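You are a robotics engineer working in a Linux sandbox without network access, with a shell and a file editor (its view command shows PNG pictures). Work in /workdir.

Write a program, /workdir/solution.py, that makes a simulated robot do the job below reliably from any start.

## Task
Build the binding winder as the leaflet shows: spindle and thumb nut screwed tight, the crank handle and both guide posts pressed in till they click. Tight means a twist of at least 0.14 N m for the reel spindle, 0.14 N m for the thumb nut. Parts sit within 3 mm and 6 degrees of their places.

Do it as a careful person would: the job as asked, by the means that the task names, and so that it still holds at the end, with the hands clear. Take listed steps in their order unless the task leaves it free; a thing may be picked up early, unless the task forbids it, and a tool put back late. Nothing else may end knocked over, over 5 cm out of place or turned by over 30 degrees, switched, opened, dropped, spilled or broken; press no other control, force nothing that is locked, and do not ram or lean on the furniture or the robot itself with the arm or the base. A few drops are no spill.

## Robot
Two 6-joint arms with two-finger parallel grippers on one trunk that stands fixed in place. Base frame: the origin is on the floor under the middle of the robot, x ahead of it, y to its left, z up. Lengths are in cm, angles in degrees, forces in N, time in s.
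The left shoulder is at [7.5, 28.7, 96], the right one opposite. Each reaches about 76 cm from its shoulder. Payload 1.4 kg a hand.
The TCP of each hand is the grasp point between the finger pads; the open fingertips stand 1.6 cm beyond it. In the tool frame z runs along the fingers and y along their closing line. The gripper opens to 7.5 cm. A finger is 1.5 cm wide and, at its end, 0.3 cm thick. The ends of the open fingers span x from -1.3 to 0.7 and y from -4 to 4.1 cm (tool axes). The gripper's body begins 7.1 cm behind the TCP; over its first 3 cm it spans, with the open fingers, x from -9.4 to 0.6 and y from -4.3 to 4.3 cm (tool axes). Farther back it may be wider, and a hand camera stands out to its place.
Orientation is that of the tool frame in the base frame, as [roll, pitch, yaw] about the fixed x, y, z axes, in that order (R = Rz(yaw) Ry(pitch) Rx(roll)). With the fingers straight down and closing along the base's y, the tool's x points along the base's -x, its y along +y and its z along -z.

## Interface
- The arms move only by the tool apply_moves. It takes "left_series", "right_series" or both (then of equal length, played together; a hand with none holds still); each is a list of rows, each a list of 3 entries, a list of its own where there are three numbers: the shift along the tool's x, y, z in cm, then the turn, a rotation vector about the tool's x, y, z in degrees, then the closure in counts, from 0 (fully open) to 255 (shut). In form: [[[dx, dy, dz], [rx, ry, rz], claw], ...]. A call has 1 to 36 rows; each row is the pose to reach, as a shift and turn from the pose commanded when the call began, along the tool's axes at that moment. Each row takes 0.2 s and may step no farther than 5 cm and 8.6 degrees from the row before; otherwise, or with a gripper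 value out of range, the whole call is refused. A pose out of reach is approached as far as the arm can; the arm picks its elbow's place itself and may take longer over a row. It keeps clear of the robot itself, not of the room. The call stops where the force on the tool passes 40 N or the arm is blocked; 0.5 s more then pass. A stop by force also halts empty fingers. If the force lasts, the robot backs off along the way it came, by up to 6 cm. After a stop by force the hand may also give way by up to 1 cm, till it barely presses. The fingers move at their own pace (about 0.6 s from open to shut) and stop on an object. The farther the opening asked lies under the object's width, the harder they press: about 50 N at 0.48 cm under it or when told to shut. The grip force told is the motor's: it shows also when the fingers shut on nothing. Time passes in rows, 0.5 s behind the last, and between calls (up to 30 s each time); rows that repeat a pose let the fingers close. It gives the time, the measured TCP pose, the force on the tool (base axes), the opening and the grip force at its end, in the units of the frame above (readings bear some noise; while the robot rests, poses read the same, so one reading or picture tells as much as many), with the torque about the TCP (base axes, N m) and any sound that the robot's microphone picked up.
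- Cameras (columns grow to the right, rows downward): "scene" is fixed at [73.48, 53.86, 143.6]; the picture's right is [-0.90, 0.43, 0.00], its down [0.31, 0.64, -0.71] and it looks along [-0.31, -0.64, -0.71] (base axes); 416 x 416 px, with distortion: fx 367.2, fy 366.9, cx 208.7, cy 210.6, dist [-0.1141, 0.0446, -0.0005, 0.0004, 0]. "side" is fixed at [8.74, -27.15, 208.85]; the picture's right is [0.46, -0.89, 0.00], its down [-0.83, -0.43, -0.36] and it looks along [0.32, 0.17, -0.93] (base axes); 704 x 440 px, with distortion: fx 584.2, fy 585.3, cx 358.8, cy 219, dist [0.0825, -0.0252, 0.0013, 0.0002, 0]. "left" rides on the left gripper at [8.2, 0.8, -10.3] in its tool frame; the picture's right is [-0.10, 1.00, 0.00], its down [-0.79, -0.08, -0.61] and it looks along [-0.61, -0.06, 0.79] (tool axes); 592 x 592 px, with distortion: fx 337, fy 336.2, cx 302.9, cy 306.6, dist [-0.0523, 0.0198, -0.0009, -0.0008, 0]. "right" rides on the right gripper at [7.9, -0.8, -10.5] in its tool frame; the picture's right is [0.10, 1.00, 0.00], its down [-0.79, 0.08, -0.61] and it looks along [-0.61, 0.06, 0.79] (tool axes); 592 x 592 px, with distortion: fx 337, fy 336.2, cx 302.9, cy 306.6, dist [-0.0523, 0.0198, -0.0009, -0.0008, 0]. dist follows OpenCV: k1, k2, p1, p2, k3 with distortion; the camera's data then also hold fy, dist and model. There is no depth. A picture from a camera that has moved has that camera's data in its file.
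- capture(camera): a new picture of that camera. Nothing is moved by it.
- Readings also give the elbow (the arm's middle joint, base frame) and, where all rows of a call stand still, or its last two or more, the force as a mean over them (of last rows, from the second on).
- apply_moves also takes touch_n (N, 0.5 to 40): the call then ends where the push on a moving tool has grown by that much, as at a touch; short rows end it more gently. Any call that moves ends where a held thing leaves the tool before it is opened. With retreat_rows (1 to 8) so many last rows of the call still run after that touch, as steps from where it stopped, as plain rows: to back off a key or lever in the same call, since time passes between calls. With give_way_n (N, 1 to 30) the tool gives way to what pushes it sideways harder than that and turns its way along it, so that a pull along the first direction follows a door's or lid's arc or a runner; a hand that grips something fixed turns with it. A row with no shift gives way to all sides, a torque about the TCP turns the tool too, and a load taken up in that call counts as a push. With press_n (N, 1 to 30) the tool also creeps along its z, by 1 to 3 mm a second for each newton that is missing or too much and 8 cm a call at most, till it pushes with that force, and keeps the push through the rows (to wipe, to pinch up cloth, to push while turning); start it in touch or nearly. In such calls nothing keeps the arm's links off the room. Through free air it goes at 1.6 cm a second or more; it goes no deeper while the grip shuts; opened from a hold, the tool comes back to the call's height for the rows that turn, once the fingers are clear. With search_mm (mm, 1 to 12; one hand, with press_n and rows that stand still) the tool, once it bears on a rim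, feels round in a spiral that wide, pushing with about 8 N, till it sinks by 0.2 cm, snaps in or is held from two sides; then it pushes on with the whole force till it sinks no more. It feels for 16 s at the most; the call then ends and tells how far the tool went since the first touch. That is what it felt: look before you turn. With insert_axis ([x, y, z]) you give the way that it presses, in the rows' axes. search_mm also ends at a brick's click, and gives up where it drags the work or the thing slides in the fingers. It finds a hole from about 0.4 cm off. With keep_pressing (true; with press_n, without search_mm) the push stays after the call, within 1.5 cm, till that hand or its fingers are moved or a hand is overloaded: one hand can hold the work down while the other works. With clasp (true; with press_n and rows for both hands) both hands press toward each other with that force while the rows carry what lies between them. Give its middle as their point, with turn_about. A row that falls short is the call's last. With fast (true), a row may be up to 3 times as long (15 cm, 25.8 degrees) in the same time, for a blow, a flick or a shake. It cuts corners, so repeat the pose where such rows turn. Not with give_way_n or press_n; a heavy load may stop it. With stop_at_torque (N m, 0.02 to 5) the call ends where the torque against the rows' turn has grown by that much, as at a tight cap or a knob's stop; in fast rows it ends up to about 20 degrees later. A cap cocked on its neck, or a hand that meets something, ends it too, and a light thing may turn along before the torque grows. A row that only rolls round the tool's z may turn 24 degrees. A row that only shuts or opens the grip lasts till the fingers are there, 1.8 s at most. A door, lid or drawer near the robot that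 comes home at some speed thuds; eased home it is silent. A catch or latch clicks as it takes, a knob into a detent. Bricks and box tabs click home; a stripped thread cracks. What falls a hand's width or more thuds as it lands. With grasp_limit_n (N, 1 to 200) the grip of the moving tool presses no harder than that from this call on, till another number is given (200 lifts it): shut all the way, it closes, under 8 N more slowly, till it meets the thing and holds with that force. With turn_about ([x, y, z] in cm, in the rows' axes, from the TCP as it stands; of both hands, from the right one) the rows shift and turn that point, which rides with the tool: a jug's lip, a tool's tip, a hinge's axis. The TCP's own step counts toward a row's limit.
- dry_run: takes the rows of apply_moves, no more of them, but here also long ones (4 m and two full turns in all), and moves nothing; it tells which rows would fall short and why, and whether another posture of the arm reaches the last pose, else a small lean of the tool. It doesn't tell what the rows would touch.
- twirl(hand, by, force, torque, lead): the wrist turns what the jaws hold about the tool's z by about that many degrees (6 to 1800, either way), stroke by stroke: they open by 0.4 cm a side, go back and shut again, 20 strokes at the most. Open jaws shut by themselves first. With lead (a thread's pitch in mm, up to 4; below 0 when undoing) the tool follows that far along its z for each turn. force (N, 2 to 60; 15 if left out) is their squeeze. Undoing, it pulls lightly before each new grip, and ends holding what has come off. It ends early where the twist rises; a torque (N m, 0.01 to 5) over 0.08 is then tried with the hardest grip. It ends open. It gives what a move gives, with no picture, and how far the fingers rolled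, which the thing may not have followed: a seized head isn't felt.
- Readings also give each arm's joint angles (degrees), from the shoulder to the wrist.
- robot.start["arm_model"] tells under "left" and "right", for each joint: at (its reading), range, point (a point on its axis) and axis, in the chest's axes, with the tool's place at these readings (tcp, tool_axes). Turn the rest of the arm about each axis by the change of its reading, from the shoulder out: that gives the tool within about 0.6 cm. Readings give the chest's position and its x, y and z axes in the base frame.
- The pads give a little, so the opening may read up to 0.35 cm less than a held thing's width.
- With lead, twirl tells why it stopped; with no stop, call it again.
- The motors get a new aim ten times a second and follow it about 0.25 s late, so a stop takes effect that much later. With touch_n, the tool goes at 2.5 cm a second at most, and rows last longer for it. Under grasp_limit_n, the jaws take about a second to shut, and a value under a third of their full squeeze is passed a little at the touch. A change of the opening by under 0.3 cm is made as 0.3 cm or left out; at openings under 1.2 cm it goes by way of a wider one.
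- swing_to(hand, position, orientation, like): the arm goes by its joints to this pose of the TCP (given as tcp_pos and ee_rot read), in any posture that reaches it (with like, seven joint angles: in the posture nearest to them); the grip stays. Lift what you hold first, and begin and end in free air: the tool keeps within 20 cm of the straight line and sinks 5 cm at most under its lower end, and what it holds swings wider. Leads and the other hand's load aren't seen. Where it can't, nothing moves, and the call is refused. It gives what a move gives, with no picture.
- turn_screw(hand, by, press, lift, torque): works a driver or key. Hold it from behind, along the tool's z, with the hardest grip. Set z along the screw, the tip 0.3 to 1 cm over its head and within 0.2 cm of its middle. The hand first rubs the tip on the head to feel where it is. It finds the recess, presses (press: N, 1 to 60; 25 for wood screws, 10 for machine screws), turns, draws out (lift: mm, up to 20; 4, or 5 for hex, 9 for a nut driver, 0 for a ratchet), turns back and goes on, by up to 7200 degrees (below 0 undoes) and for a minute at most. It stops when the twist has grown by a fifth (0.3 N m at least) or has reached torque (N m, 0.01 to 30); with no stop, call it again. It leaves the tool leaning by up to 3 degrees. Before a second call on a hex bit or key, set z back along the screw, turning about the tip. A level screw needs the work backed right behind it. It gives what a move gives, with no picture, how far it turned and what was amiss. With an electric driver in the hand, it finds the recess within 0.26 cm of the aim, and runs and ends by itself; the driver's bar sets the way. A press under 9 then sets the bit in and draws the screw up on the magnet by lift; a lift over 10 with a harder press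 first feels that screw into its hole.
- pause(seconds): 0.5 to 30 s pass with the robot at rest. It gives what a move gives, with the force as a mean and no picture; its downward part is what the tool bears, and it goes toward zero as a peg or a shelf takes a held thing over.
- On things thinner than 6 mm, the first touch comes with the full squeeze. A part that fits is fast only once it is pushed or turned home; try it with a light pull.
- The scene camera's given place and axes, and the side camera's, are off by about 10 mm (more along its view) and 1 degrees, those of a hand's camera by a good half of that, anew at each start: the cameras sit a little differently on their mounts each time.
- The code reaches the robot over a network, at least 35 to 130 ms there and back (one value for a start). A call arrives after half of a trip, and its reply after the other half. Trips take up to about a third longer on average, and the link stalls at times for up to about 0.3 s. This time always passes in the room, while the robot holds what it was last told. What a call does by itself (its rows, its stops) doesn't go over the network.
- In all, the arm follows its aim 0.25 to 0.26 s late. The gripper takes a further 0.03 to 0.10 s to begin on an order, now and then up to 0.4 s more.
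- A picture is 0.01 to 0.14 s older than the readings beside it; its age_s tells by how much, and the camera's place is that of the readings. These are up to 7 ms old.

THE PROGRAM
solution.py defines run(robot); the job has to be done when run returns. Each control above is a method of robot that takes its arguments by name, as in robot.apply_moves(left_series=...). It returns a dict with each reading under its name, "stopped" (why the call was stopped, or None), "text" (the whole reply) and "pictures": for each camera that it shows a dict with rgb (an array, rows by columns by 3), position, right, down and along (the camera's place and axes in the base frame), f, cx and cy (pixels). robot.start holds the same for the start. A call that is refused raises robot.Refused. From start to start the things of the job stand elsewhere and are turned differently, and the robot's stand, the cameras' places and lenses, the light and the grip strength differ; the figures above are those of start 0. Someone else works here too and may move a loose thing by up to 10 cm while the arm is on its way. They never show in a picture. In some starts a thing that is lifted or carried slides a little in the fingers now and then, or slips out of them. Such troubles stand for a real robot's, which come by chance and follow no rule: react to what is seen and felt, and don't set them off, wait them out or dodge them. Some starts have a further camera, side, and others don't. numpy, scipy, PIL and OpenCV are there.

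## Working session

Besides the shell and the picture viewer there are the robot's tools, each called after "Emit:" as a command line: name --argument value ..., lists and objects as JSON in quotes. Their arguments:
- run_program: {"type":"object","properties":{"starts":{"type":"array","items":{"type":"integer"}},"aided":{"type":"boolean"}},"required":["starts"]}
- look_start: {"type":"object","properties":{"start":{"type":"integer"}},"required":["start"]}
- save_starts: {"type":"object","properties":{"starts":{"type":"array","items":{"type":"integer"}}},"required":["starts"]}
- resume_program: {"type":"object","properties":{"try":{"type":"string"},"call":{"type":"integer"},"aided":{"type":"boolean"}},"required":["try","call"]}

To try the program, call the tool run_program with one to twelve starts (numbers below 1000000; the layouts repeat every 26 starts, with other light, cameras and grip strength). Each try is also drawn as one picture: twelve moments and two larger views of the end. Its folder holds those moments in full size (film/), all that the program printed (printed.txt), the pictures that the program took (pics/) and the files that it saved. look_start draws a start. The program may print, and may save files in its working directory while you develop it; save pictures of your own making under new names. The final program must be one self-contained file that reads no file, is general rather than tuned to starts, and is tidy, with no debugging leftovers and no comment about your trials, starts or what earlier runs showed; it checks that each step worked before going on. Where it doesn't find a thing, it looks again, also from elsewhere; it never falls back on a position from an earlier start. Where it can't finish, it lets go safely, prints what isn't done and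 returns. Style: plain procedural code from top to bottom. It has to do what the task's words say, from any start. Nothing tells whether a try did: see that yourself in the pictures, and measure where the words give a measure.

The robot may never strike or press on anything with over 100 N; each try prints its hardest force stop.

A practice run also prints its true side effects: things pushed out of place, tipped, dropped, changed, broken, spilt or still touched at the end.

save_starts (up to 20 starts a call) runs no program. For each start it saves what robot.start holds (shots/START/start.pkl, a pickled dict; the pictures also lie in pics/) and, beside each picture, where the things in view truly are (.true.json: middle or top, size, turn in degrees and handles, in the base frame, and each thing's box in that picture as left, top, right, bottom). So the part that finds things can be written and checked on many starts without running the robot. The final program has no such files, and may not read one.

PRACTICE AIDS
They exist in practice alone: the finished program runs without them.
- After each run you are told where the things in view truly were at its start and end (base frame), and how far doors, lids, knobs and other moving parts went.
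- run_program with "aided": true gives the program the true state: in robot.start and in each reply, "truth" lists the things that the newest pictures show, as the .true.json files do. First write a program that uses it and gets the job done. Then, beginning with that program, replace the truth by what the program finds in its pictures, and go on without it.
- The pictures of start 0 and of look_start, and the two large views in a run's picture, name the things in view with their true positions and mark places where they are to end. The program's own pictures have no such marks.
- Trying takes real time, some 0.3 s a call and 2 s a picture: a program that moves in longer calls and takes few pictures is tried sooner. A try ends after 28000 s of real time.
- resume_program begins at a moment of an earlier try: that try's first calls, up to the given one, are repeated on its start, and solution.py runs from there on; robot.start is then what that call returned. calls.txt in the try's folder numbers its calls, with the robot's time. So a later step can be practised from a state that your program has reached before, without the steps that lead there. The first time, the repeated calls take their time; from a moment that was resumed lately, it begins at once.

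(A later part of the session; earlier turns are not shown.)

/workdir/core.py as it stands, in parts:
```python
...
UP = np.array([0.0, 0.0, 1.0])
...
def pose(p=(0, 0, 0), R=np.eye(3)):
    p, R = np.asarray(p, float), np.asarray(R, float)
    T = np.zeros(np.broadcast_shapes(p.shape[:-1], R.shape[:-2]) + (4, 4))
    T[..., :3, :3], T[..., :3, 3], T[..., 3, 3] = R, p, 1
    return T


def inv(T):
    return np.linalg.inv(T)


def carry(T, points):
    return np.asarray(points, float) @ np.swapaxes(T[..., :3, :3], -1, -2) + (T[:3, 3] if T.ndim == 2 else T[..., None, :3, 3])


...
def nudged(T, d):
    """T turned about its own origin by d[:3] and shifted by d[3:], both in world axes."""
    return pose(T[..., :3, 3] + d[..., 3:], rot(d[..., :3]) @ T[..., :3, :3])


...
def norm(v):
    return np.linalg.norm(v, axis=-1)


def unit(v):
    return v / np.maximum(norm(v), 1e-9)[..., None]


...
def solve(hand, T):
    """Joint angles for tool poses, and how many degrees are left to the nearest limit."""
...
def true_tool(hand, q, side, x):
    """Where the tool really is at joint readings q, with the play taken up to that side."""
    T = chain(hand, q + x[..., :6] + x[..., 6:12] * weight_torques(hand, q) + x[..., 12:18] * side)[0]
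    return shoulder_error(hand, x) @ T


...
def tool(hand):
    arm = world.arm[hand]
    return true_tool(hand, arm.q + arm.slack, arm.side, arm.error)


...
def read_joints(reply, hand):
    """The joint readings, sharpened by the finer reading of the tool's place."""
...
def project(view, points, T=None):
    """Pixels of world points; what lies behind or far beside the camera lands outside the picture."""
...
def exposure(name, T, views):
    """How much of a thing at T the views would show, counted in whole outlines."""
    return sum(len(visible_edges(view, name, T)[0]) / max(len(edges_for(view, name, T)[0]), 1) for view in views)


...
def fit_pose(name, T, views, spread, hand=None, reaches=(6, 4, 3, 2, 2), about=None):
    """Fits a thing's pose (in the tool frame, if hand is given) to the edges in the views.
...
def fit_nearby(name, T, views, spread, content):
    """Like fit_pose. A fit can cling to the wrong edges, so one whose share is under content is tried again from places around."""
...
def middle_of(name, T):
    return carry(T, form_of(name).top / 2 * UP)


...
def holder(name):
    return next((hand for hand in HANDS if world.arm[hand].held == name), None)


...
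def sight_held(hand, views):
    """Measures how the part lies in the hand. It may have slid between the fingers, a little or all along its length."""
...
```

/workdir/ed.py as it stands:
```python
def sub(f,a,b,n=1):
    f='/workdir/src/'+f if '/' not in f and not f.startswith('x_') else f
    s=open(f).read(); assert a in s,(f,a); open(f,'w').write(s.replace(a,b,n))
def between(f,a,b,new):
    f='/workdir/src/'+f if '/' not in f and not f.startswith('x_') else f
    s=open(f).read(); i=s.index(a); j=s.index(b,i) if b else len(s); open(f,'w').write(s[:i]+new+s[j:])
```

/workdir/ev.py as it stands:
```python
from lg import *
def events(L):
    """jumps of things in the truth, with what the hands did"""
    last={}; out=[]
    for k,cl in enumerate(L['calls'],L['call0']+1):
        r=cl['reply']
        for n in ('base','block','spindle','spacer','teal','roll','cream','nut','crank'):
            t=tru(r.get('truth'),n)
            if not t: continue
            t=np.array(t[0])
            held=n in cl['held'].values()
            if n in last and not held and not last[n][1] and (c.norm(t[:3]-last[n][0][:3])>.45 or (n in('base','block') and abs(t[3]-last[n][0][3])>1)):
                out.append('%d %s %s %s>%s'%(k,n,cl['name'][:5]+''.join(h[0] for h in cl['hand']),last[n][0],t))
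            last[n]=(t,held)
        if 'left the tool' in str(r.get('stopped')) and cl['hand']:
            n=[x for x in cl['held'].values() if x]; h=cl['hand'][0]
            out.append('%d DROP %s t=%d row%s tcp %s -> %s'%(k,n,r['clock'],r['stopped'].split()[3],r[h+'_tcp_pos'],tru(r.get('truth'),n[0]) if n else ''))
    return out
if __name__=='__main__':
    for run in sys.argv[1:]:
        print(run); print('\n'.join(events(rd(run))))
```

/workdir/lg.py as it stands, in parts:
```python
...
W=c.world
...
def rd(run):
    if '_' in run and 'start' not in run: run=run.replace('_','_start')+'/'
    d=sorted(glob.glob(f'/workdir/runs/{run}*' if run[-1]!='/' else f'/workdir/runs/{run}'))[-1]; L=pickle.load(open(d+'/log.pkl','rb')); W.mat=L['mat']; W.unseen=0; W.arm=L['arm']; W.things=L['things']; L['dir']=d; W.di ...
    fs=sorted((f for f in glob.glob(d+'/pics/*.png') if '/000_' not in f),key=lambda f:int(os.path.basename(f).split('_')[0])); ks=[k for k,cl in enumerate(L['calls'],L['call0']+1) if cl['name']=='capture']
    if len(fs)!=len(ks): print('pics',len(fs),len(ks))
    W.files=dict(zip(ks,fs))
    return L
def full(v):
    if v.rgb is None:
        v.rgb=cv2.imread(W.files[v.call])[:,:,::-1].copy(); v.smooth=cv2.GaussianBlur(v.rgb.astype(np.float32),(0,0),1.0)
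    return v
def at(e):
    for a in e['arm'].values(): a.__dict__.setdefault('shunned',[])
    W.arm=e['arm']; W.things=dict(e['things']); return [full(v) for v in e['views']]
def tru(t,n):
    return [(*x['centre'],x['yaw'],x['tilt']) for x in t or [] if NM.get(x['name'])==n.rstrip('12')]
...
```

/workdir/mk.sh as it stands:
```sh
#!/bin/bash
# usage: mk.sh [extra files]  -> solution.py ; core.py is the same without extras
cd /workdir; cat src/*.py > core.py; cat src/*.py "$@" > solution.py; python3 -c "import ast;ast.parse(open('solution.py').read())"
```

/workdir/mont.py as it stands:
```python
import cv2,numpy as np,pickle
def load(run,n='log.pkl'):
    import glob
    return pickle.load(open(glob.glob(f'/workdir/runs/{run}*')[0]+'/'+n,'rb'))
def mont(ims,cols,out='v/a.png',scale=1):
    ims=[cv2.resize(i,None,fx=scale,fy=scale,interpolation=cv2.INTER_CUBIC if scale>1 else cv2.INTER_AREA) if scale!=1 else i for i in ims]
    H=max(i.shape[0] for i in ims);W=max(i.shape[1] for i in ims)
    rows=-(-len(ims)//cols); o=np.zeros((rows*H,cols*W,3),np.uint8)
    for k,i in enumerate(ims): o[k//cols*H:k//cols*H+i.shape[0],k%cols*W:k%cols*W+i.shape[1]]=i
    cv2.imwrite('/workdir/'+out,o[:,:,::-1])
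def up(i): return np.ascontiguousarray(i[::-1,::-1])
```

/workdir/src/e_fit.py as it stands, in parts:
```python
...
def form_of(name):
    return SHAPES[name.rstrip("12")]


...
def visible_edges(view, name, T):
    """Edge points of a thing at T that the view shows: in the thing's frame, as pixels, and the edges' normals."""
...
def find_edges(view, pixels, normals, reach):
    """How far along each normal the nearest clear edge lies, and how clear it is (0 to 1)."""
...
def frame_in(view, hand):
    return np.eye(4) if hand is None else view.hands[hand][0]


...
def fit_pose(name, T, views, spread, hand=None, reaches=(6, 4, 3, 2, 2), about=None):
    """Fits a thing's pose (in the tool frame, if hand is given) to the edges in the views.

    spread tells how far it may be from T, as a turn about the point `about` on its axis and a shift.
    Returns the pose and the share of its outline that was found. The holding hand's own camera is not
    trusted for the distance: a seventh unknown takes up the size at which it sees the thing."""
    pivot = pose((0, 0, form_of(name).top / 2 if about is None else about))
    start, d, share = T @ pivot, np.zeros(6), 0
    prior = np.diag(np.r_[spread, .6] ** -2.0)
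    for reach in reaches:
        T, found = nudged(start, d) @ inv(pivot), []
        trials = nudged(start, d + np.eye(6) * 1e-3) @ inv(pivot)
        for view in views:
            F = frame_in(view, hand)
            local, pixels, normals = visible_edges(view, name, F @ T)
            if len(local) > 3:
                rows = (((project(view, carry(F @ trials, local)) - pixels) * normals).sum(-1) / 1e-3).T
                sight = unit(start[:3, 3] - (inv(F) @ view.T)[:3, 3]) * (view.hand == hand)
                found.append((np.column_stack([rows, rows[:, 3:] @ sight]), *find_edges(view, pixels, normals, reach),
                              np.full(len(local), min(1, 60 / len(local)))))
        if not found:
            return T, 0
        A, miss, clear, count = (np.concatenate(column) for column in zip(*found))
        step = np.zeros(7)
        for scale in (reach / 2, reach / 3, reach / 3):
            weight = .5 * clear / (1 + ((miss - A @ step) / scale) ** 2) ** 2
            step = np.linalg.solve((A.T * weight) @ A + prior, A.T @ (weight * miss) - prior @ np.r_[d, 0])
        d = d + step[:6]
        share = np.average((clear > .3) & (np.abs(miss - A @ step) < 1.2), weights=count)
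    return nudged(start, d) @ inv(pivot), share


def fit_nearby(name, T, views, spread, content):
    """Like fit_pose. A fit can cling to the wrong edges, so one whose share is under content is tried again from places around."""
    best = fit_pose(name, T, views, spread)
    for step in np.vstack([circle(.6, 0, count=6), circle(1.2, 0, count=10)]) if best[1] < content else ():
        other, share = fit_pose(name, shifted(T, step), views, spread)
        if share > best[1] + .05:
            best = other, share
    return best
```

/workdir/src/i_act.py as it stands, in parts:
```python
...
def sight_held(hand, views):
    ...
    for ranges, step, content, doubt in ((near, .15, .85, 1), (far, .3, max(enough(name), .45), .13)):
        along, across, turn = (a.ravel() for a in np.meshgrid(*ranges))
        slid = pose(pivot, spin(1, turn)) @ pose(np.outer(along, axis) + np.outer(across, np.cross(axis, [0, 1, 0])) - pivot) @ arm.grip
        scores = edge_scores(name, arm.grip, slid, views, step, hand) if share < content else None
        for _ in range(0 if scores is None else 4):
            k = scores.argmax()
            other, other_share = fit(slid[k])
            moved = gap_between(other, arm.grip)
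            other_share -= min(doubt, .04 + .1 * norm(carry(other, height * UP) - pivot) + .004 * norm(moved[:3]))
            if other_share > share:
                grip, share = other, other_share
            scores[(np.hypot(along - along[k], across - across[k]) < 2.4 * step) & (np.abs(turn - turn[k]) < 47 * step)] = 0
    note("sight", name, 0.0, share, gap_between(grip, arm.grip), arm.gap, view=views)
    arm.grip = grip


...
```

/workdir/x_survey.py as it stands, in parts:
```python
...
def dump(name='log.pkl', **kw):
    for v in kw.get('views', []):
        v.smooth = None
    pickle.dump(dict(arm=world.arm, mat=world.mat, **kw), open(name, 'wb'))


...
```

```bash
cd /workdir; python3 lg.py 029_14 t 300 372 guess,base,carrier | cut -c1-150; python3 lg.py 029_14 c 338 348 nut | cut -c1-150; python3 ev.py 029_0 029_24 029_22 029_25 029_29 029_31 | cut -c1-170
```

```text
303 inspect cream .64 [.02 .02 .18] T(51.8 -12.4 86.5 10 0)
303 socket -99.95
303 strokes cream right 22.50 2.80 100.00 -99.95 T(51.8 -12.4 86.5 10 0)
306 approach cream .66 True [.12 -.05 .13 -. .01 .01] T(51.8 -12.4 86.5 10 0)
310 stroke cream -99.95 .09 T(51.7 -12.4 86.5 -90 1)
316 inspect cream .80 [.03 .01 .18] T(51.7 -12.4 86.5 -90 0)
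316 socket 1.02
316 DONE cream T(51.7 -12.4 86.5 -90 0)
318 confirm nut .67 [. -. . .05 -.05 -.] T(62.3 -15.8 75.0 76 0)
318 plan nut right 47.50 1.13 3.75 True 6.81
321 approach nut .69 True [.05 -.05 . -.06 .05 .01] T(62.3 -15.8 75.0 76 0)
323 at nut 1 [-.11 -.25 -.14 -.01 .03 .02]
326 sight nut .00 .72 [-.15 .57 .16 -.01 -.02 .04] 2.89 T(62.3 -15.8 82.1 76 0)
328 sight nut .00 .74 [-.13 5.25 .16 -.28 .07 .65] 2.89 T(51.9 -12.6 92.2 27 1)
333 sight nut .00 .69 [-.03 .25 .04 .03 .02 -.02] 2.89 T(51.0 -12.8 90.8 26 6)
335 home nut 2 [.04 1.63 .67] T(51.1 -12.7 90.3 26 5)
338 sight nut .00 .63 [.04 .06 -.05 .01 .01 -.01] 2.89 T(51.2 -12.6 89.8 26 6)
338 rim nut 1.25 .10 [.19 1.05 .28] [.1 -.2 1.9] T(51.2 -12.6 89.8 26 6)
341 sight nut .00 .65 [.03 -.04 -.04 -.05 -.03 .07] 2.89 T(51.1 -12.7 89.8 26 6)
341 rim nut 1.25 .20 [.15 1.01 .29] [4.1 2.9 -.1] T(51.1 -12.7 89.8 26 6)
344 sight nut .00 .60 [.01 -.12 -.02 -.07 -.02 .1] 2.89 T(50.9 -12.7 89.8 26 6)
344 rim nut 1.25 .30 [.05 .99 .31] [3.3 1.9 1.] T(50.9 -12.7 89.8 26 6)
351 inspect nut .37 [. -13.54 .15] T(47.5 -14.3 87.3 -161 180)
351 TROUBLE nut the nut does not sit in its place T(47.5 -14.3 87.3 -161 180)
359 confirm base .79 [-.02 -.01 .47 .11 .01 .] T(51.8 -8.0 76.3 -90 0)
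361 confirm block .96 [.01 -.01 -.26 .02 . -.02] T(38.2 -31.5 75.2 -90 0)
365 inspect nut .37 [. -13.55 .17] T(47.5 -14.3 87.3 -161 180)
367 confirm nut 0 [. . . . . .] T(47.5 -14.3 87.3 -161 180)
367 find_in nut .73 T(47.5 -14.3 87.3 -161 180)
371 confirm nut .69 [-.45 -.32 .19 -.12 -.01 .01] T(47.5 -14.3 87.3 -161 180)
371 TROUBLE nut no grip reaches both the nut and its place T(47.5 -14.3 87.3 -161 180)
338 captu None None     [(51.2, -12.6, 89.8, 26.0, 6)]
339 apply r 952.2 [50.56, -12.92, 90.84] 2.89   [(51.1, -12.6, 89.8, 26.0, 6)]
340 captu None None     [(51.1, -12.7, 89.8, 26.0, 6)]
341 captu None None     [(51.1, -12.7, 89.8, 26.0, 6)]
342 apply r 959.4 [50.3, -12.93, 90.83] 2.89   [(50.9, -12.7, 89.8, 26.0, 6)]
343 captu None None     [(50.9, -12.7, 89.8, 26.0, 6)]
344 captu None None     [(50.9, -12.7, 89.8, 26.0, 6)]
345 apply r 960.9 [50.39, -12.93, 90.78] 2.89   [(50.9, -12.7, 89.8, 26.0, 6)]
346 apply r 962.1 [50.54, -12.82, 90.93] 3.78   [(47.5, -14.3, 87.3, -161.0, 180)]
347 apply r 964.1 [50.59, -12.86, 93.47] 3.78   [(47.5, -14.3, 87.3, -161.0, 180)]
348 apply r 967.6 [48.1, -12.88, 97.28] 7.49   [(47.5, -14.3, 87.3, -161.0, 180)]
029_0
52 spindle applyr [ 68.6 -13.6  75.5 127.   97. ]>[ 69.8 -14.3  75.4 -20.   97. ]
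58 spindle applyr [ 69.5 -14.2  75.5 -17.   98. ]>[ 69.  -14.   75.5  20.   97. ]
61 DROP ['spindle'] t=177 row8 tcp [63.7, -3.56, 85.59] -> [(71.3, -5.9, 75.3, -22.0, 99)]
94 spindle applyr [ 45.9  24.8  75.5 -26.   97. ]>[ 45.4  25.   75.5 -26.   98. ]
247 base applyr [ 56.7  -3.3  76.3 -90.    0. ]>[ 58.8  -2.8  77.4 -87.   11. ]
247 spindle applyr [  56.6   -7.8   83.1 -139.     0. ]>[  60.4   -7.2   84.1 -135.    11. ]
248 base applyr [ 58.8  -2.8  77.4 -87.   11. ]>[ 58.3  -2.8  76.3 -87.    0. ]
248 spindle applyr [  60.4   -7.2   84.1 -135.    11. ]>[  58.5   -7.3   83.1 -135.     0. ]
311 cream applyr [ 56.2 -33.5  75.5 -90.    0. ]>[ 65.1 -32.5  75.5 -90.    0. ]
029_24
168 spindle applyl [ 60.    2.3  83.1 142.    0. ]>[ 59.5   2.4  83.1 138.    0. ]
169 base applyl [ 60.2   6.8  76.3 -99.    0. ]>[ 60.6   7.5  76.3 -99.    0. ]
169 spindle applyl [ 59.5   2.4  83.1 138.    0. ]>[ 59.9   3.1  83.1 139.    0. ]
282 cream applyr [ 61.2 -23.5  75.5 -90.    0. ]>[ 65.3 -19.7  75.5 -90.    0. ]
496 crank applyr [68.7 -8.3 75.2 86.  84. ]>[ 68.2  -8.5  75.2 126.   83. ]
555 crank applyr [ 58.6  -1.2  88.5 122.    0. ]>[ 59.2  -1.4  88.5 131.    0. ]
029_22
583 crank applyr [  57.   -12.3   88.5 -169.     0. ]>[  57.5  -12.3   88.5 -162.     0. ]
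029_25
62 spindle applyr [43.2 23.7 75.5 -2.  98. ]>[ 43.6  23.   75.5 -50.   98. ]
311 cream applyr [ 54.3 -25.8  75.5 176.    0. ]>[ 63.4 -24.6  75.5 177.    0. ]
029_29

029_31
321 DROP ['nut'] t=972 row11 tcp [41.28, -13.39, 94.07] -> [(37.0, -16.2, 75.1, -80.0, 0)]
```

```bash
cd /workdir && python3 lg.py 029_14 p 326,328,333,338,344 4 5 400
```

```text
(no output)
```

View /workdir/v/a.png

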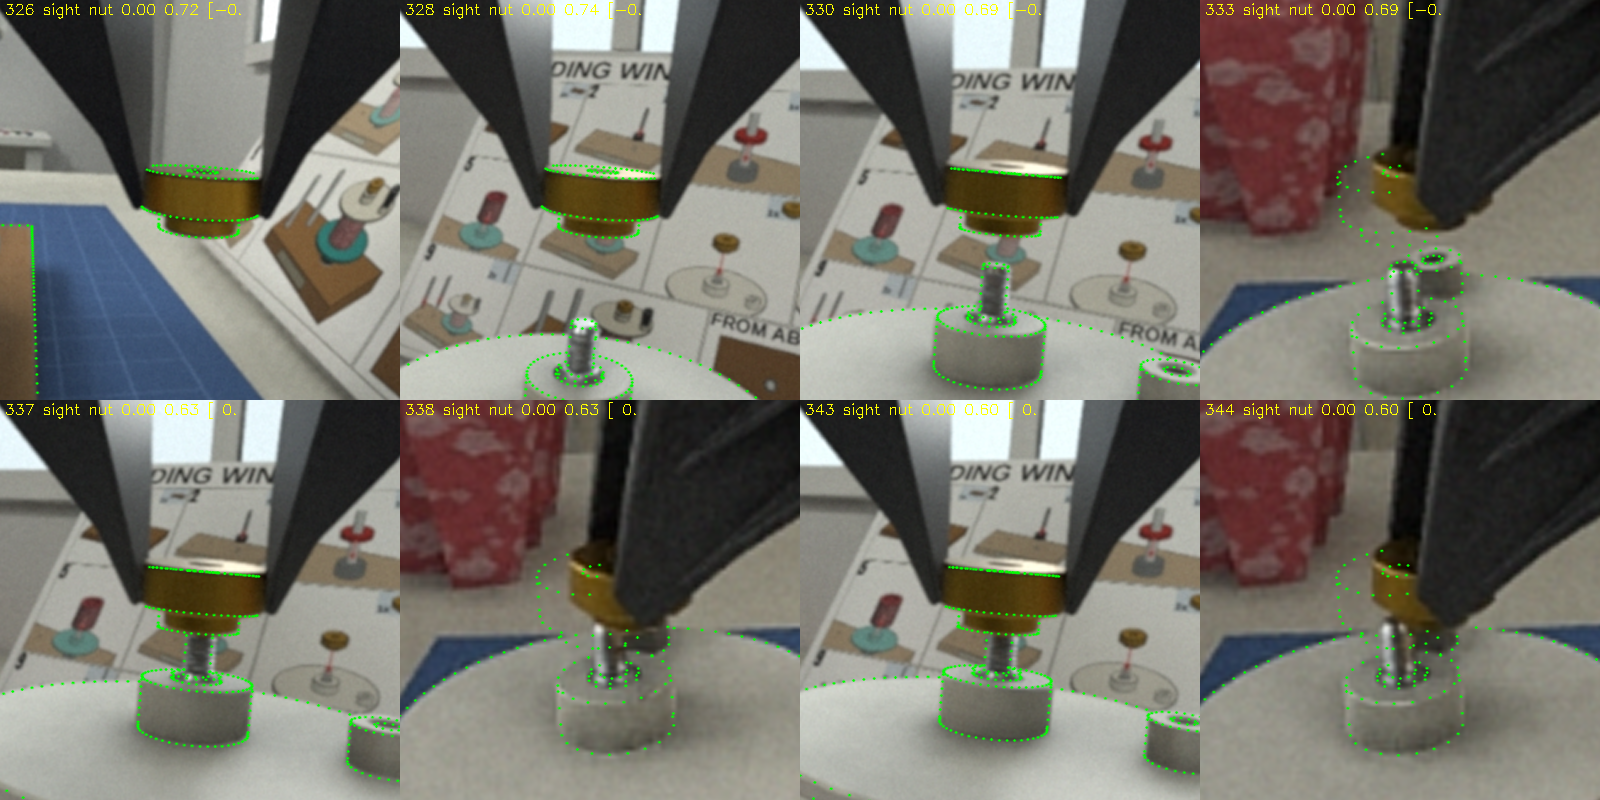

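```bash
cd /workdir && cat > t29.py <<'E'
# replay chains of sight_held; errors of the first two-view sight against truth
from lg import *
log=[]; c.note=lambda *a,**k:log.append(a)
R=[]
for run in sys.argv[1:]:
    L=rd(run); grip=None; done=False
    for e in L['log']:
        w=e['text'].split()
        if w[0]=='at': grip=None; done=False
        if w[0]=='sight' and not done:
            V=at(e); n=w[1]; h=c.holder(n); a=W.arm[h]
            if grip is not None: a.grip=grip
            c.sight_held(h,V); grip=a.grip
            if len(V)==2:
                done=True; ref='base' if n in('spindle','post1','post2') else 'spindle'
                T=V[1].hands[h][0]@grip; tp=tru(e['truth'],n); tr=tru(e['truth'],ref)
                if not tp or not tr: continue
                W.arm[h].held=None; W.things[n]=T; 
                if ref=='base': W.things['base']=c.fit_nearby('base',W.things['base'],V,[.01,.01,1.5,.3,.3,.01],.8)[0]
                mine=c.middle_of(n,T)-c.middle_of(ref,W.things[ref]); err=min((mine-(np.array(t[:3])-tr[0][:3]) for t in tp),key=c.norm)
                W.arm[h].held=n
                sh=[c.fit_pose(n,grip,[v],[.01]*6,h,reaches=(2,2))[1] for v in V]
                R.append((n.rstrip('12'),run,e['call'],err,sh,c.exposure(n,T,V[1:])))
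pickle.dump(R,open('o_%s.pkl'%sys.argv[1],'wb'))
E
cat > t29b.py <<'E'
from lg import *
R=sum((pickle.load(open(f,'rb')) for f in sys.argv[1:]),[])
for n in ('spindle','spacer','teal','roll','cream','nut','crank','post'):
    r=[x for x in R if x[0]==n]; E=np.array([x[3] for x in r]); d=c.norm(E[:,:2]-np.median(E[:,:2],0)); k=np.argsort(-d)
    print(n,len(r),'med %.2f p90 %.2f'%(np.median(d),np.percentile(d,90)),'worst',['%.2f %s:%d w%.2f'%(d[i],r[i][1][1:],r[i][2],r[i][4][1]) for i in k[:3]],'watch share',np.sort([x[4][1] for x in r])[[0,1,2,len(r)//2]])
E
cat > r29.sh <<'E'
python3 t29.py 029_{14,0,18,20,21,22,23,24,25,29,31,43} 027_{1,2} & python3 t29.py 028_{3,4,5,6,8,9,12,13,15,19} 027_{7,10,11,16,17}; wait; python3 t29b.py o_029_14.pkl o_028_3.pkl
E
time bash r29.sh
```

```text
spindle 29 med 0.08 p90 0.31 worst ['0.80 27_17:64 w0.34', '0.33 29_0:114 w0.53', '0.33 28_19:64 w0.69'] watch share [0.34 0.43 0.46 0.66]
spacer 29 med 0.09 p90 0.18 worst ['0.73 29_25:213 w0.26', '0.58 27_10:267 w0.35', '0.20 29_29:195 w0.97'] watch share [0.26 0.34 0.35 0.84]
teal 29 med 0.08 p90 0.13 worst ['0.37 29_0:269 w0.99', '0.17 28_5:275 w0.84', '0.14 28_6:262 w0.94'] watch share [0.79 0.81 0.82 0.89]
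roll 29 med 0.06 p90 0.09 worst ['0.15 29_31:257 w0.85', '0.11 28_9:312 w0.92', '0.09 27_16:309 w0.90'] watch share [0.75 0.75 0.75 0.88]
cream 29 med 0.07 p90 0.13 worst ['0.19 27_7:314 w0.86', '0.13 27_2:314 w0.76', '0.13 29_14:291 w0.82'] watch share [0.57 0.6  0.62 0.74]
nut 29 med 0.12 p90 0.38 worst ['0.71 29_14:333 w0.40', '0.43 28_3:389 w0.60', '0.41 29_23:326 w0.56'] watch share [0.4  0.46 0.47 0.69]
crank 28 med 0.09 p90 0.15 worst ['0.20 27_16:556 w0.35', '0.17 27_1:527 w0.82', '0.16 28_5:547 w0.56'] watch share [0.34 0.35 0.51 0.72]
post 56 med 0.05 p90 0.09 worst ['0.13 27_7:575 w0.80', '0.12 27_1:556 w0.90', '0.11 27_7:547 w0.79'] watch share [0.58 0.64 0.64 0.84]
real	1m31.079s
user	2m47.385s
sys	0m4.451s
```

```bash
cd /workdir && python3 - <<'E'
from ed import *
between('src/e_fit.py','    pivot = pose((0, 0, form_of(name).top / 2 if about','def fit_nearby','''    pivot = pose((0, 0, form_of(name).top / 2 if about is None else about))
    start, d, share = T @ pivot, np.zeros(7), 0
    prior = np.diag(np.r_[spread, .6] ** -2.0)
    for reach in reaches:
        trials, found = nudged(start, d[:6] + np.eye(7, 6, -1) * 1e-3) @ inv(pivot), []
        for view in views:
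            F = frame_in(view, hand)
            sight = unit(start[:3, 3] - (inv(F) @ view.T)[:3, 3]) * (view.hand == hand)
            seen = F @ pose(d[6] * sight) @ trials
            local, pixels, normals = visible_edges(view, name, seen[0])
            if len(local) > 3:
                rows = (((project(view, carry(seen[1:], local)) - pixels) * normals).sum(-1) / 1e-3).T
                found.append((np.column_stack([rows, rows[:, 3:] @ sight]), *find_edges(view, pixels, normals, reach),
                              np.full(len(local), min(1, (60 if hand is None else 25) / len(local)))))
        if not found:
            return trials[0], 0
        A, miss, clear, count = (np.concatenate(column) for column in zip(*found))
        step = np.zeros(7)
        for scale in (reach / 2, reach / 3, reach / 3):
            weight = .5 * clear / (1 + ((miss - A @ step) / scale) ** 2) ** 2
            step = np.linalg.solve((A.T * weight) @ A + prior, A.T @ (weight * miss) - prior @ d)
        d = d + step
        share = np.average((clear > .3) & (np.abs(miss - A @ step) < 1.2), weights=count)
    return nudged(start, d[:6]) @ inv(pivot), share


''')
sub('src/i_act.py','other_share -= min(doubt, .04 + .1 * norm(carry(other, height * UP) - pivot) + .004 * norm(moved[:3]))','other_share -= min(doubt, .04 + (.1 * norm(carry(other, height * UP) - pivot) + .004 * norm(moved[:3])) / len(views) ** 2)')
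E
./mk.sh x_dbg.py; time bash r29.sh
```

```text
spindle 29 med 0.09 p90 0.16 worst ['0.31 29_43:64 w0.62', '0.28 28_3:65 w0.70', '0.18 29_20:82 w0.71'] watch share [0.42 0.47 0.49 0.67]
spacer 29 med 0.10 p90 0.17 worst ['0.20 29_29:195 w0.97', '0.18 28_8:254 w0.60', '0.17 28_9:249 w0.73'] watch share [0.34 0.52 0.59 0.85]
teal 29 med 0.09 p90 0.14 worst ['0.37 29_0:269 w0.99', '0.16 28_5:275 w0.85', '0.15 28_6:262 w0.94'] watch share [0.8  0.81 0.82 0.9 ]
roll 29 med 0.05 p90 0.09 worst ['0.15 29_31:257 w0.84', '0.11 28_9:312 w0.92', '0.10 27_16:309 w0.91'] watch share [0.73 0.75 0.75 0.89]
cream 29 med 0.07 p90 0.13 worst ['0.18 27_7:314 w0.88', '0.13 29_14:291 w0.82', '0.13 27_1:326 w0.86'] watch share [0.57 0.63 0.65 0.74]
nut 29 med 0.11 p90 0.21 worst ['0.48 29_21:339 w0.58', '0.29 27_11:349 w0.60', '0.22 28_9:383 w0.67'] watch share [0.54 0.56 0.58 0.7 ]
crank 28 med 0.08 p90 0.14 worst ['0.20 27_16:556 w0.44', '0.17 27_1:527 w0.82', '0.14 27_11:496 w0.94'] watch share [0.44 0.44 0.54 0.74]
post 56 med 0.05 p90 0.09 worst ['0.13 27_7:575 w0.79', '0.12 27_1:556 w0.87', '0.11 27_7:547 w0.79'] watch share [0.58 0.64 0.64 0.84]
real	1m25.316s
user	2m36.698s
sys	0m4.070s
```

```bash
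cd /workdir && python3 lg.py 029_0 t 232 256 guess,carrier | cut -c1-150; python3 lg.py 029_0 c 243 250 spindle | cut -c1-150; echo; python3 lg.py 029_22 t 46 112 guess,carrier | cut -c1-150;  python3 lg.py 029_22 c 62 74 spindle base| cut -c1-170
```

```text
232 at spacer 1 [-.07 -.22 -.38 .08 .02 -.03]
235 sight spacer .00 .78 [-.07 2.67 .09 -.22 -.09 .46] 3.88 T(41.9 9.8 77.5 157 0)
237 sight spacer .00 .94 [.14 -.06 -.2 -.05 -.01 .06] 3.88 T(56.3 -8.0 92.0 146 3)
241 sight spacer .00 .73 [-.22 -.09 .32 .36 -.09 -.54] 3.88 T(56.1 -8.0 90.6 146 3)
241 base .92 [. . .07 -.01 .02 -.] [np.True_, np.True_]
244 home spacer 3 [.07 10.51 .36] T(56.7 -7.7 90.1 146 3)
245 rim spacer 10.05 .10 [.19 9.47 .17] [-.5 -.9 2.6] T(56.8 -7.8 89.1 146 3)
246 rim spacer 8.85 .10 [.01 8.48 .41] [.2 -1.4 4.7] T(56.7 -7.7 88.1 146 3)
253 base .50 [. -. 1.85 1.38 .34 .] [np.True_, np.True_]
253 inspect spacer .64 [.03 .17 .19] T(58.5 -7.4 79.5 58 0)
253 DONE spacer T(58.5 -7.4 79.5 58 0)
255 confirm teal .69 [-. -.02 -.01 -.02 -.03 -.01] T(59.2 19.8 75.1 157 0)
255 plan teal left 52.50 1.30 4.70 True .55
243 apply r 757.4 [55.91, -7.42, 92.34] 3.88   [(56.6, -7.8, 83.1, -139.0, 0)]
244 apply r 758.6 [55.86, -7.45, 92.17] 3.88   [(56.6, -7.8, 83.1, -139.0, 0)]
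245 apply r 760.1 [55.88, -7.39, 91.13] 3.88   [(56.6, -7.8, 83.1, -139.0, 0)]
246 apply r 762.0 [55.7, -7.28, 90.14] 3.88   [(56.6, -7.8, 83.1, -139.0, 0)]
247 apply r 766.3 [59.53, -6.62, 89.98] 3.88   [(60.4, -7.2, 84.1, -135.0, 11)]
248 apply r 767.5 [55.33, -7.36, 80.51] 5.56   [(58.5, -7.3, 83.1, -135.0, 0)]
249 apply r 769.7 [55.43, -7.2, 84.23] 5.56   [(58.5, -7.3, 83.1, -135.0, 0)]
250 apply r 774.1 [53.19, -7.64, 89.03] 7.48   [(58.5, -7.3, 83.1, -135.0, 0)]

48 confirm spindle .57 [-.7 -.33 .32 .03 . -.01] T(43.0 -16.2 75.5 -116 98)
48 find_in spindle .55 T(43.0 -16.2 75.5 -116 98)
48 plan spindle right -45.00 6.50 2.80 True 2.71
50 approach spindle .58 True [-.01 .02 .44 .03 .01 .] T(43.0 -16.2 75.5 -116 98)
52 at spindle 1 [-.18 -.28 -.44 .02 -.07 .08]
55 sight spindle .00 .60 [-.28 -.04 -.28 . . .01] 1.09 T(42.7 -16.5 78.7 -113 97)
58 sight spindle .00 .69 [-.06 .58 -.06 .03 .03 .02] 1.09 T(56.5 -7.8 86.4 98 0)
63 sight spindle .00 .68 [-.07 -.03 -.07 -.05 .02 .05] 1.09 T(56.8 -7.3 85.3 98 1)
63 base .96 [. . .02 -.03 -.01 .] [np.True_, np.True_]
64 home spindle 1 [.13 1.7 .18] T(56.7 -7.4 84.7 98 0)
65 STOP right ['row 3 (row 3: the arm would meet the other arm; short by 1.2 cm and 1.0 degrees)'] 1.09
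65 REFUSED
65 rim spindle 1.35 .10 [.02 1.03 .35] [2.2 1.4 -.8] T(56.6 -7.5 84.1 98 0)
66 STOP right ['row 1 (row 1: the arm would meet the other arm; short by .4 cm and 1.0 degrees)'] 1.09
66 REFUSED
68 STOP right ['row 1 (row 1: the arm would meet the other arm; short by 1.2 cm and 1.0 degrees)'] 2.78
68 REFUSED
68 TROUBLE spindle the right hand is held back T(56.7 -7.5 83.8 98 0)
70 STOP left ['row 1 (row 1: the arm would meet the other arm; short by 1.9 cm and 2.0 degrees)'] 7.50
71 TROUBLE left the left hand is held back
73 STOP right ['row 1 (row 1: the arm would meet the other arm; short by .5 cm and .0 degrees)'] 2.78
73 REFUSED
73 TROUBLE right the right hand is held back
79 confirm base .93 [.03 -.02 -.03 .02 . .01] T(56.7 -3.0 76.3 -90 0)
81 confirm block 1.00 [-. -.02 -.2 .02 . -.02] T(43.2 -26.5 75.2 -90 0)
85 base .92 [-. . -.01 -. . -.] [np.True_, np.True_]
85 inspect spindle .76 [.12 .75 1.09] T(56.7 -7.5 83.8 98 0)
85 strokes spindle right 55.00 1.20 120.00 -2204.77 T(56.7 -7.5 83.8 98 0)
88 approach spindle .62 True [.15 .55 .01 -.04 .09 .04] T(56.7 -7.5 83.8 98 0)
89 TROUBLE spindle the right hand is held back T(56.7 -7.5 83.8 98 0)
95 confirm base .94 [.03 .02 .05 . -.01 -.] T(56.7 -3.0 76.3 -90 0)
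97 confirm block 1.00 [.01 -.01 .04 .02 -. -.01] T(43.2 -26.5 75.2 -90 0)
101 base .91 [-. . . . . -.] [np.True_, np.True_]
101 inspect spindle .74 [.11 .75 1.06] T(56.7 -7.5 83.8 98 0)
101 strokes spindle right 60.00 1.20 120.00 -2205.64 T(56.7 -7.5 83.8 98 0)
104 approach spindle .76 True [.04 .42 .01 -.02 . .] T(56.7 -7.5 83.8 98 0)
110 stroke spindle -116.09 .15 T(57.0 -7.6 83.8 -19 0)
62 apply l 188.0 [56.16, 10.48, 90.18] 7.5   [(56.8, -7.3, 85.3, 98.0, 1)] [(56.7, -3.0, 76.3, -90.0, 0)]
63 captu None None     [(56.8, -7.3, 85.3, 98.0, 1)] [(56.7, -3.0, 76.3, -90.0, 0)]
64 apply r 190.0 [57.07, -7.75, 85.46] 1.09   [(56.7, -7.4, 84.7, 98.0, 0)] [(56.7, -3.0, 76.3, -90.0, 0)]
65 apply r 191.5 [56.94, -7.88, 84.82] 1.09   [(56.6, -7.5, 84.1, 98.0, 0)] [(56.7, -3.0, 76.3, -90.0, 0)]
66 apply r 192.5 [56.94, -7.88, 84.82] 1.09   [(56.6, -7.5, 84.0, 98.0, 0)] [(56.7, -3.0, 76.3, -90.0, 0)]
67 apply r 194.1 [56.94, -7.88, 84.82] 2.78   [(56.7, -7.5, 83.8, 98.0, 0)] [(56.7, -3.0, 76.3, -90.0, 0)]
68 apply r 195.0 [56.78, -7.9, 84.96] 2.78   [(56.7, -7.5, 83.8, 98.0, 0)] [(56.7, -3.0, 76.3, -90.0, 0)]
69 swing l 196.0 [56.25, 10.44, 90.27] 7.5   [(56.7, -7.5, 83.8, 98.0, 0)] [(56.7, -3.0, 76.3, -90.0, 0)]
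70 apply l 196.9 [56.25, 10.48, 90.31] 7.5   [(56.7, -7.5, 83.8, 98.0, 0)] [(56.7, -3.0, 76.3, -90.0, 0)]
71 swing l 197.8 [56.27, 10.49, 90.28] 7.5   [(56.7, -7.5, 83.8, 98.0, 0)] [(56.7, -3.0, 76.3, -90.0, 0)]
72 swing r 198.7 [56.74, -7.96, 85.02] 2.78   [(56.7, -7.5, 83.8, 98.0, 0)] [(56.7, -3.0, 76.3, -90.0, 0)]
73 apply r 199.5 [56.55, -7.7, 85.42] 2.78   [(56.7, -7.5, 83.8, 98.0, 0)] [(56.7, -3.0, 76.3, -90.0, 0)]
74 apply l 207.6 [27.47, 46.73, 102.93] 7.5   [(56.7, -7.5, 83.8, 98.0, 0)] [(56.7, -3.0, 76.3, -90.0, 0)]
```

```bash
cd /workdir && python3 lg.py 029_24 t 100 200 guess,carrier | cut -c1-110; python3 lg.py 029_24 c 160 171 spindle base | cut -c1-170
```

```text
101 stroke spindle -105.48 .12 T(61.0 2.3 83.7 -45 0)
105 stroke spindle -105.48 .08 T(60.9 2.3 83.6 -152 0)
109 stroke spindle -105.48 .07 T(60.7 2.3 83.6 100 0)
113 stroke spindle -105.48 .10 T(60.5 2.2 83.5 -7 0)
117 stroke spindle -105.48 .07 T(60.4 2.2 83.5 -114 0)
121 stroke spindle -105.48 .08 T(60.3 2.2 83.5 139 0)
125 stroke spindle -105.48 .06 T(60.1 2.2 83.4 29 0)
129 stroke spindle -105.48 .00 T(60.0 2.1 83.4 -83 0)
133 stroke spindle -105.48 .04 T(59.7 2.1 83.4 166 0)
138 stroke spindle -105.48 .07 T(59.7 2.1 83.3 54 0)
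142 stroke spindle -105.48 .03 T(59.7 2.1 83.3 -60 0)
146 stroke spindle -105.48 .03 T(59.8 2.1 83.2 -174 0)
150 stroke spindle -105.48 .00 T(59.9 2.1 83.2 74 0)
154 stroke spindle -105.48 .07 T(60.0 2.2 83.2 -38 0)
158 stroke spindle -105.48 .04 T(60.1 2.2 83.1 -149 0)
162 stroke spindle -105.48 .11 T(59.9 2.2 83.1 142 0)
168 stroke spindle -105.48 .11 T(59.5 2.4 83.1 138 0)
174 base .23 [-. . -1.82 -.15 .06 -.] [np.True_, np.True_]
174 find_in base .86 T(60.6 7.5 76.3 -98 0)
174 inspect spindle .79 [.04 .11 .56] T(60.0 3.1 83.1 139 0)
174 strokes spindle right 55.00 3.60 30.00 -24 T(60.0 3.1 83.1 139 0)
177 approach spindle .53 True [.23 .26 -. -.01 .04 .] T(60.0 3.1 83.1 139 0)
188 firm spindle -4 .09 .19 T(60.0 3.1 83.1 136 0)
189 firm spindle -8 .06 .18 T(60.0 3.1 83.1 132 0)
193 base .90 [-. -. .12 -.01 -. .] [np.True_]
193 inspect spindle .60 [.04 .13 .34] T(60.0 3.1 83.1 132 0)
193 DONE spindle T(60.0 3.1 83.1 132 0)
195 confirm spacer .96 [-. -.01 -. -.08 -.03 .01] T(41.6 27.1 74.7 90 0)
195 plan spacer right 52.50 .97 5.60 True .68
198 approach spacer .90 True [.13 -.04 . .01 .01 -.] T(41.6 27.1 74.7 90 0)
160 apply l 537.1 [60.59, 1.44, 82.44] 2.75   [(60.1, 2.2, 83.1, -152.0, 0)] [(60.6, 6.7, 76.3, -97.0, 0)]
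161 apply l 539.3 [60.42, 1.84, 82.32] 1.05   [(60.1, 2.2, 83.1, -152.0, 0)] [(60.7, 6.6, 76.3, -97.0, 0)]
162 apply l 546.5 [60.18, 1.05, 81.7] 0.99   [(59.9, 2.2, 83.1, 142.0, 0)] [(60.5, 6.7, 76.3, -98.0, 0)]
163 apply l 547.6 [60.69, 2.51, 81.44] 2.79   [(59.9, 2.3, 83.1, 142.0, 0)] [(60.5, 6.8, 76.3, -98.0, 0)]
164 apply l 553.2 [60.45, 1.43, 82.11] 2.77   [(59.9, 2.3, 83.1, 142.0, 0)] [(60.5, 6.8, 76.3, -98.0, 0)]
165 apply l 554.4 [60.61, 1.51, 82.54] 2.77   [(59.9, 2.3, 83.1, 142.0, 0)] [(60.5, 6.8, 76.3, -98.0, 0)]
166 apply l 555.7 [60.47, 1.55, 82.36] 2.77   [(59.9, 2.3, 83.1, 142.0, 0)] [(60.5, 6.8, 76.3, -98.0, 0)]
167 apply l 557.9 [60.25, 1.93, 82.3] 1.05   [(60.0, 2.3, 83.1, 142.0, 0)] [(60.6, 6.7, 76.3, -98.0, 0)]
168 apply l 565.2 [59.9, 0.68, 81.63] 0.9   [(59.5, 2.4, 83.1, 138.0, 0)] [(60.2, 6.8, 76.3, -99.0, 0)]
169 apply l 566.4 [60.81, 2.84, 81.41] 2.81   [(59.9, 3.1, 83.1, 139.0, 0)] [(60.6, 7.5, 76.3, -99.0, 0)]
170 apply l 570.2 [61.05, 2.94, 92.56] 2.81   [(60.0, 3.1, 83.1, 139.0, 0)] [(60.6, 7.5, 76.3, -98.0, 0)]
171 apply l 576.0 [56.96, 3.82, 91.36] 7.48   [(60.0, 3.1, 83.1, 139.0, 0)] [(60.6, 7.5, 76.3, -98.0, 0)]
```

```bash
cd /workdir && cat > t30.py <<'E'
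from lg import *
for run in sys.argv[1:]:
    L=rd(run); o=[]; axis=None
    for e in L['log']:
        w=e['text'].split()
        if w[0]=='strokes' and w[1]=='spindle' and axis is None: h=w[2]; axis=e['things']['spindle'][:3,3]; t0=np.array(tru(e['truth'],'spindle')[0][:2])
        if w[0]=='stroke' and w[1]=='spindle':
            W.arm=e['arm']; cl=L['calls'][e['call']-2]['reply']; a=W.arm[h]
            end=c.carry(c.tool(h),c.PAD)-axis; q=c.read_joints(cl,h)
            st=c.carry(c.true_tool(h,q,0*a.side,a.error),c.PAD)-axis
            o.append(np.r_[st,end,np.array(tru(e['truth'],'spindle')[0][:2])-t0])
    o=np.array(o); print(run,h,len(o),'start',o[:12,:3].mean(0),'end',o[:12,3:6].mean(0),'diff',(o[:12,3:5]-o[:12,:2]).mean(0),'creep/stroke',o[min(11,len(o)-1),6:]/12,'total',o[-1,6:])
E
python3 t30.py 029_{0,18,20,21,22,23,24,25,29,31,43} 028_{3,8,9}; python3 lg.py 029_22 c 86 91 spindle
```

```text
029_0 right 18 start [-0.1  -0.12  3.62] end [-0.01 -0.09  3.64] diff [0.08 0.03] creep/stroke [ 0.   -0.01] total [ 0.  -0.1]
029_18 right 23 start [ 0.01 -0.18  3.76] end [-0.11 -0.15  3.71] diff [-0.12  0.03] creep/stroke [-0.02 -0.02] total [-0.4 -0.7]
029_20 right 15 start [-0.05  0.11  3.65] end [0.   0.01 3.68] diff [ 0.05 -0.1 ] creep/stroke [0. 0.] total [0. 0.]
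029_21 right 15 start [-0.13  0.24  3.55] end [-0.07  0.13  3.57] diff [ 0.06 -0.11] creep/stroke [0. 0.] total [0. 0.]
029_22 right 19 start [0.27 0.09 9.19] end [ 0.32 -0.02  9.19] diff [ 0.04 -0.12] creep/stroke [ 0.05 -0.02] total [ 0.6 -0.3]
029_23 left 16 start [ 0.   -0.04  3.6 ] end [-0.06 -0.16  3.63] diff [-0.06 -0.12] creep/stroke [0. 0.] total [0. 0.]
029_24 left 21 start [-0.2   0.05  3.62] end [-0.7  -0.86  3.6 ] diff [-0.5  -0.91] creep/stroke [-0.13 -0.03] total [-2.1 -0.1]
029_25 left 19 start [-0.12 -0.05  3.72] end [-0.28 -0.39  3.68] diff [-0.16 -0.33] creep/stroke [-0.03 -0.01] total [-0.6 -0.1]
029_29 left 19 start [-0.11 -0.09  3.75] end [-0.17 -0.24  3.71] diff [-0.05 -0.15] creep/stroke [-0.02 -0.01] total [-0.5 -0.1]
029_31 right 12 start [ 0.22 -0.07  6.1 ] end [ 0.07 -0.04  6.01] diff [-0.16  0.03] creep/stroke [0. 0.] total [0. 0.]
029_43 left 12 start [-0.34 -0.17  6.03] end [-0.22  0.04  6.06] diff [0.12 0.21] creep/stroke [-0.03  0.02] total [-0.4  0.2]
028_3 left 22 start [-0.1  -0.1   3.65] end [-0.16 -0.24  3.67] diff [-0.06 -0.13] creep/stroke [-0.03 -0.01] total [-1.9  0.2]
028_8 right 23 start [-0.   -0.14  3.69] end [-0.09 -0.01  3.65] diff [-0.09  0.12] creep/stroke [-0.01 -0.01] total [-0.2 -0.1]
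028_9 left 30 start [-0.12 -0.4   9.07] end [ 0.14 -0.07  8.95] diff [0.26 0.32] creep/stroke [-0.02  0.01] total [-0.2  0.2]
86 apply l 254.0 [24.72, 47.03, 103.03] 7.5   [(56.7, -7.5, 83.8, 98.0, 0)]
87 apply r 260.5 [56.59, -11.02, 85.54] 2.82   [(56.7, -7.5, 83.8, 98.0, 0)]
88 captu None None     [(56.7, -7.5, 83.8, 98.0, 0)]
89 apply r 263.4 [57.14, -8.09, 83.3] 2.82   [(56.7, -7.5, 83.8, 98.0, 0)]
90 swing r 264.2 [57.15, -8.14, 83.31] 2.82   [(56.7, -7.5, 83.8, 98.0, 0)]
91 apply r 266.6 [56.49, -11.43, 85.22] 2.82   [(56.7, -7.5, 83.8, 98.0, 0)]
```

```bash
cd /workdir && cat > t31.py <<'E'
from lg import *
L=rd(sys.argv[1]); h=sys.argv[2]
for k in range(int(sys.argv[3]),int(sys.argv[4])+1):
    cl=L['calls'][k-1]
    if h+'_tcp_pos' in cl['reply']:
        q=c.read_joints(cl['reply'],h); aim=L['calls'][k]['aim'][h]
        print(k,'q',q,'aim-q',aim-q,cl['reply'][h+'_force'],cl['reply'][h+'_finger_gap'])
E
python3 t31.py 029_24 left 102 110; python3 t31.py 029_22 right 87 91;python3 t31.py 029_22 right 103 108; python3 lg.py 029_22 p 88,104 2 0 500
```

```text
102 q [-15.01  63.11  64.39   6.79 -52.21  35.5 ] aim-q [ 0.23  0.92 -0.3   0.4   0.26  0.01] [-7.7, 2.5, 0.8] 2.83
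103 q [-39.41  66.78  53.88  19.58  59.21 -48.81] aim-q [-0.45  1.96 -2.27  2.05  1.16 -0.99] [-6.5, 8.2, 1.4] 2.83
104 q [-39.49  67.47  52.11  21.71  59.65 -49.51] aim-q [-0.38  1.27 -0.5  -0.08  0.73 -0.29] [-2.2, 3.0, 1.1] 1.13
105 q [-15.89  62.19  65.4    5.1  -52.3   34.98] aim-q [ 1.11  1.97 -1.38  2.19  0.34  0.53] [-9.3, -0.3, 3.0] 1.13
106 q [-14.92  62.9   64.79   6.49 -52.31  35.18] aim-q [ 0.14  1.26 -0.78  0.79  0.36  0.33] [-8.2, 1.0, 1.7] 2.83
107 q [-39.4   67.22  52.96  20.14  59.13 -48.89] aim-q [-0.47  1.66 -1.43  1.57  1.24 -0.94] [-5.7, 6.5, 1.1] 2.83
108 q [-39.42  67.62  52.12  21.41  59.73 -49.31] aim-q [-0.45  1.25 -0.58  0.31  0.65 -0.52] [-2.1, 3.3, 0.9] 1.13
109 q [-16.01  62.44  65.11   5.51 -52.71  35.32] aim-q [ 1.23  1.78 -1.13  1.81  0.75  0.2 ] [-9.8, -0.3, 2.4] 1.11
110 q [-14.99  63.01  64.5    7.19 -52.62  35.42] aim-q [ 0.21  1.22 -0.52  0.13  0.66  0.1 ] [-8.0, 1.8, 1.6] 2.81
87 q [  9.18  51.3   68.76  36.15  51.28 -57.12] aim-q [-0.53  4.63 -3.13  1.37  0.89 -1.49] [-5.5, -0.1, 0.5] 2.82
89 q [ 12.42  55.31  66.72  31.21  49.58 -52.53] aim-q [0. 0. 0. 0. 0. 0.] [-6.3, -1.3, 1.5] 2.82
90 q [ 12.36  55.22  66.89  31.08  49.59 -52.59] aim-q [ 0.06  0.09 -0.17  0.13 -0.01  0.06] [-1.4, -0.5, 0.1] 2.82
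91 q [  8.77  51.7   68.5   37.09  51.3  -57.68] aim-q [-0.45 -1.75  0.89  0.66  1.09 -0.46] [6.5, 0.6, -0.4] 2.82
103 q [ 10.77  49.87  59.36  43.47  54.31 -51.09] aim-q [-0.12  1.52 -0.05 -0.3   0.83 -0.46] [-1.7, -0.3, 1.3] 2.85
105 q [ 10.68  52.74  66.01  34.18  54.79 -51.3 ] aim-q [-0.44  1.37  0.86 -0.93  1.13 -0.91] [0.2, 0.5, 1.7] 2.85
106 q [ 10.66  52.65  66.07  33.91  54.91 -51.4 ] aim-q [-0.07 -1.81 -0.39  0.29  0.28 -0.84] [1.7, 0.0, -1.6] 2.85
107 q [ 10.71  52.49  66.11  33.92  54.92 -51.4 ] aim-q [-0.11 -1.7  -0.48  0.07  0.3  -0.13] [2.0, 0.9, -1.5] 2.85
108 q [ 10.65  52.46  66.1   33.73  54.81 -51.29] aim-q [-0.05 -1.67 -0.47  0.26  0.41 -0.24] [3.0, 0.5, -0.1] 1.15
```

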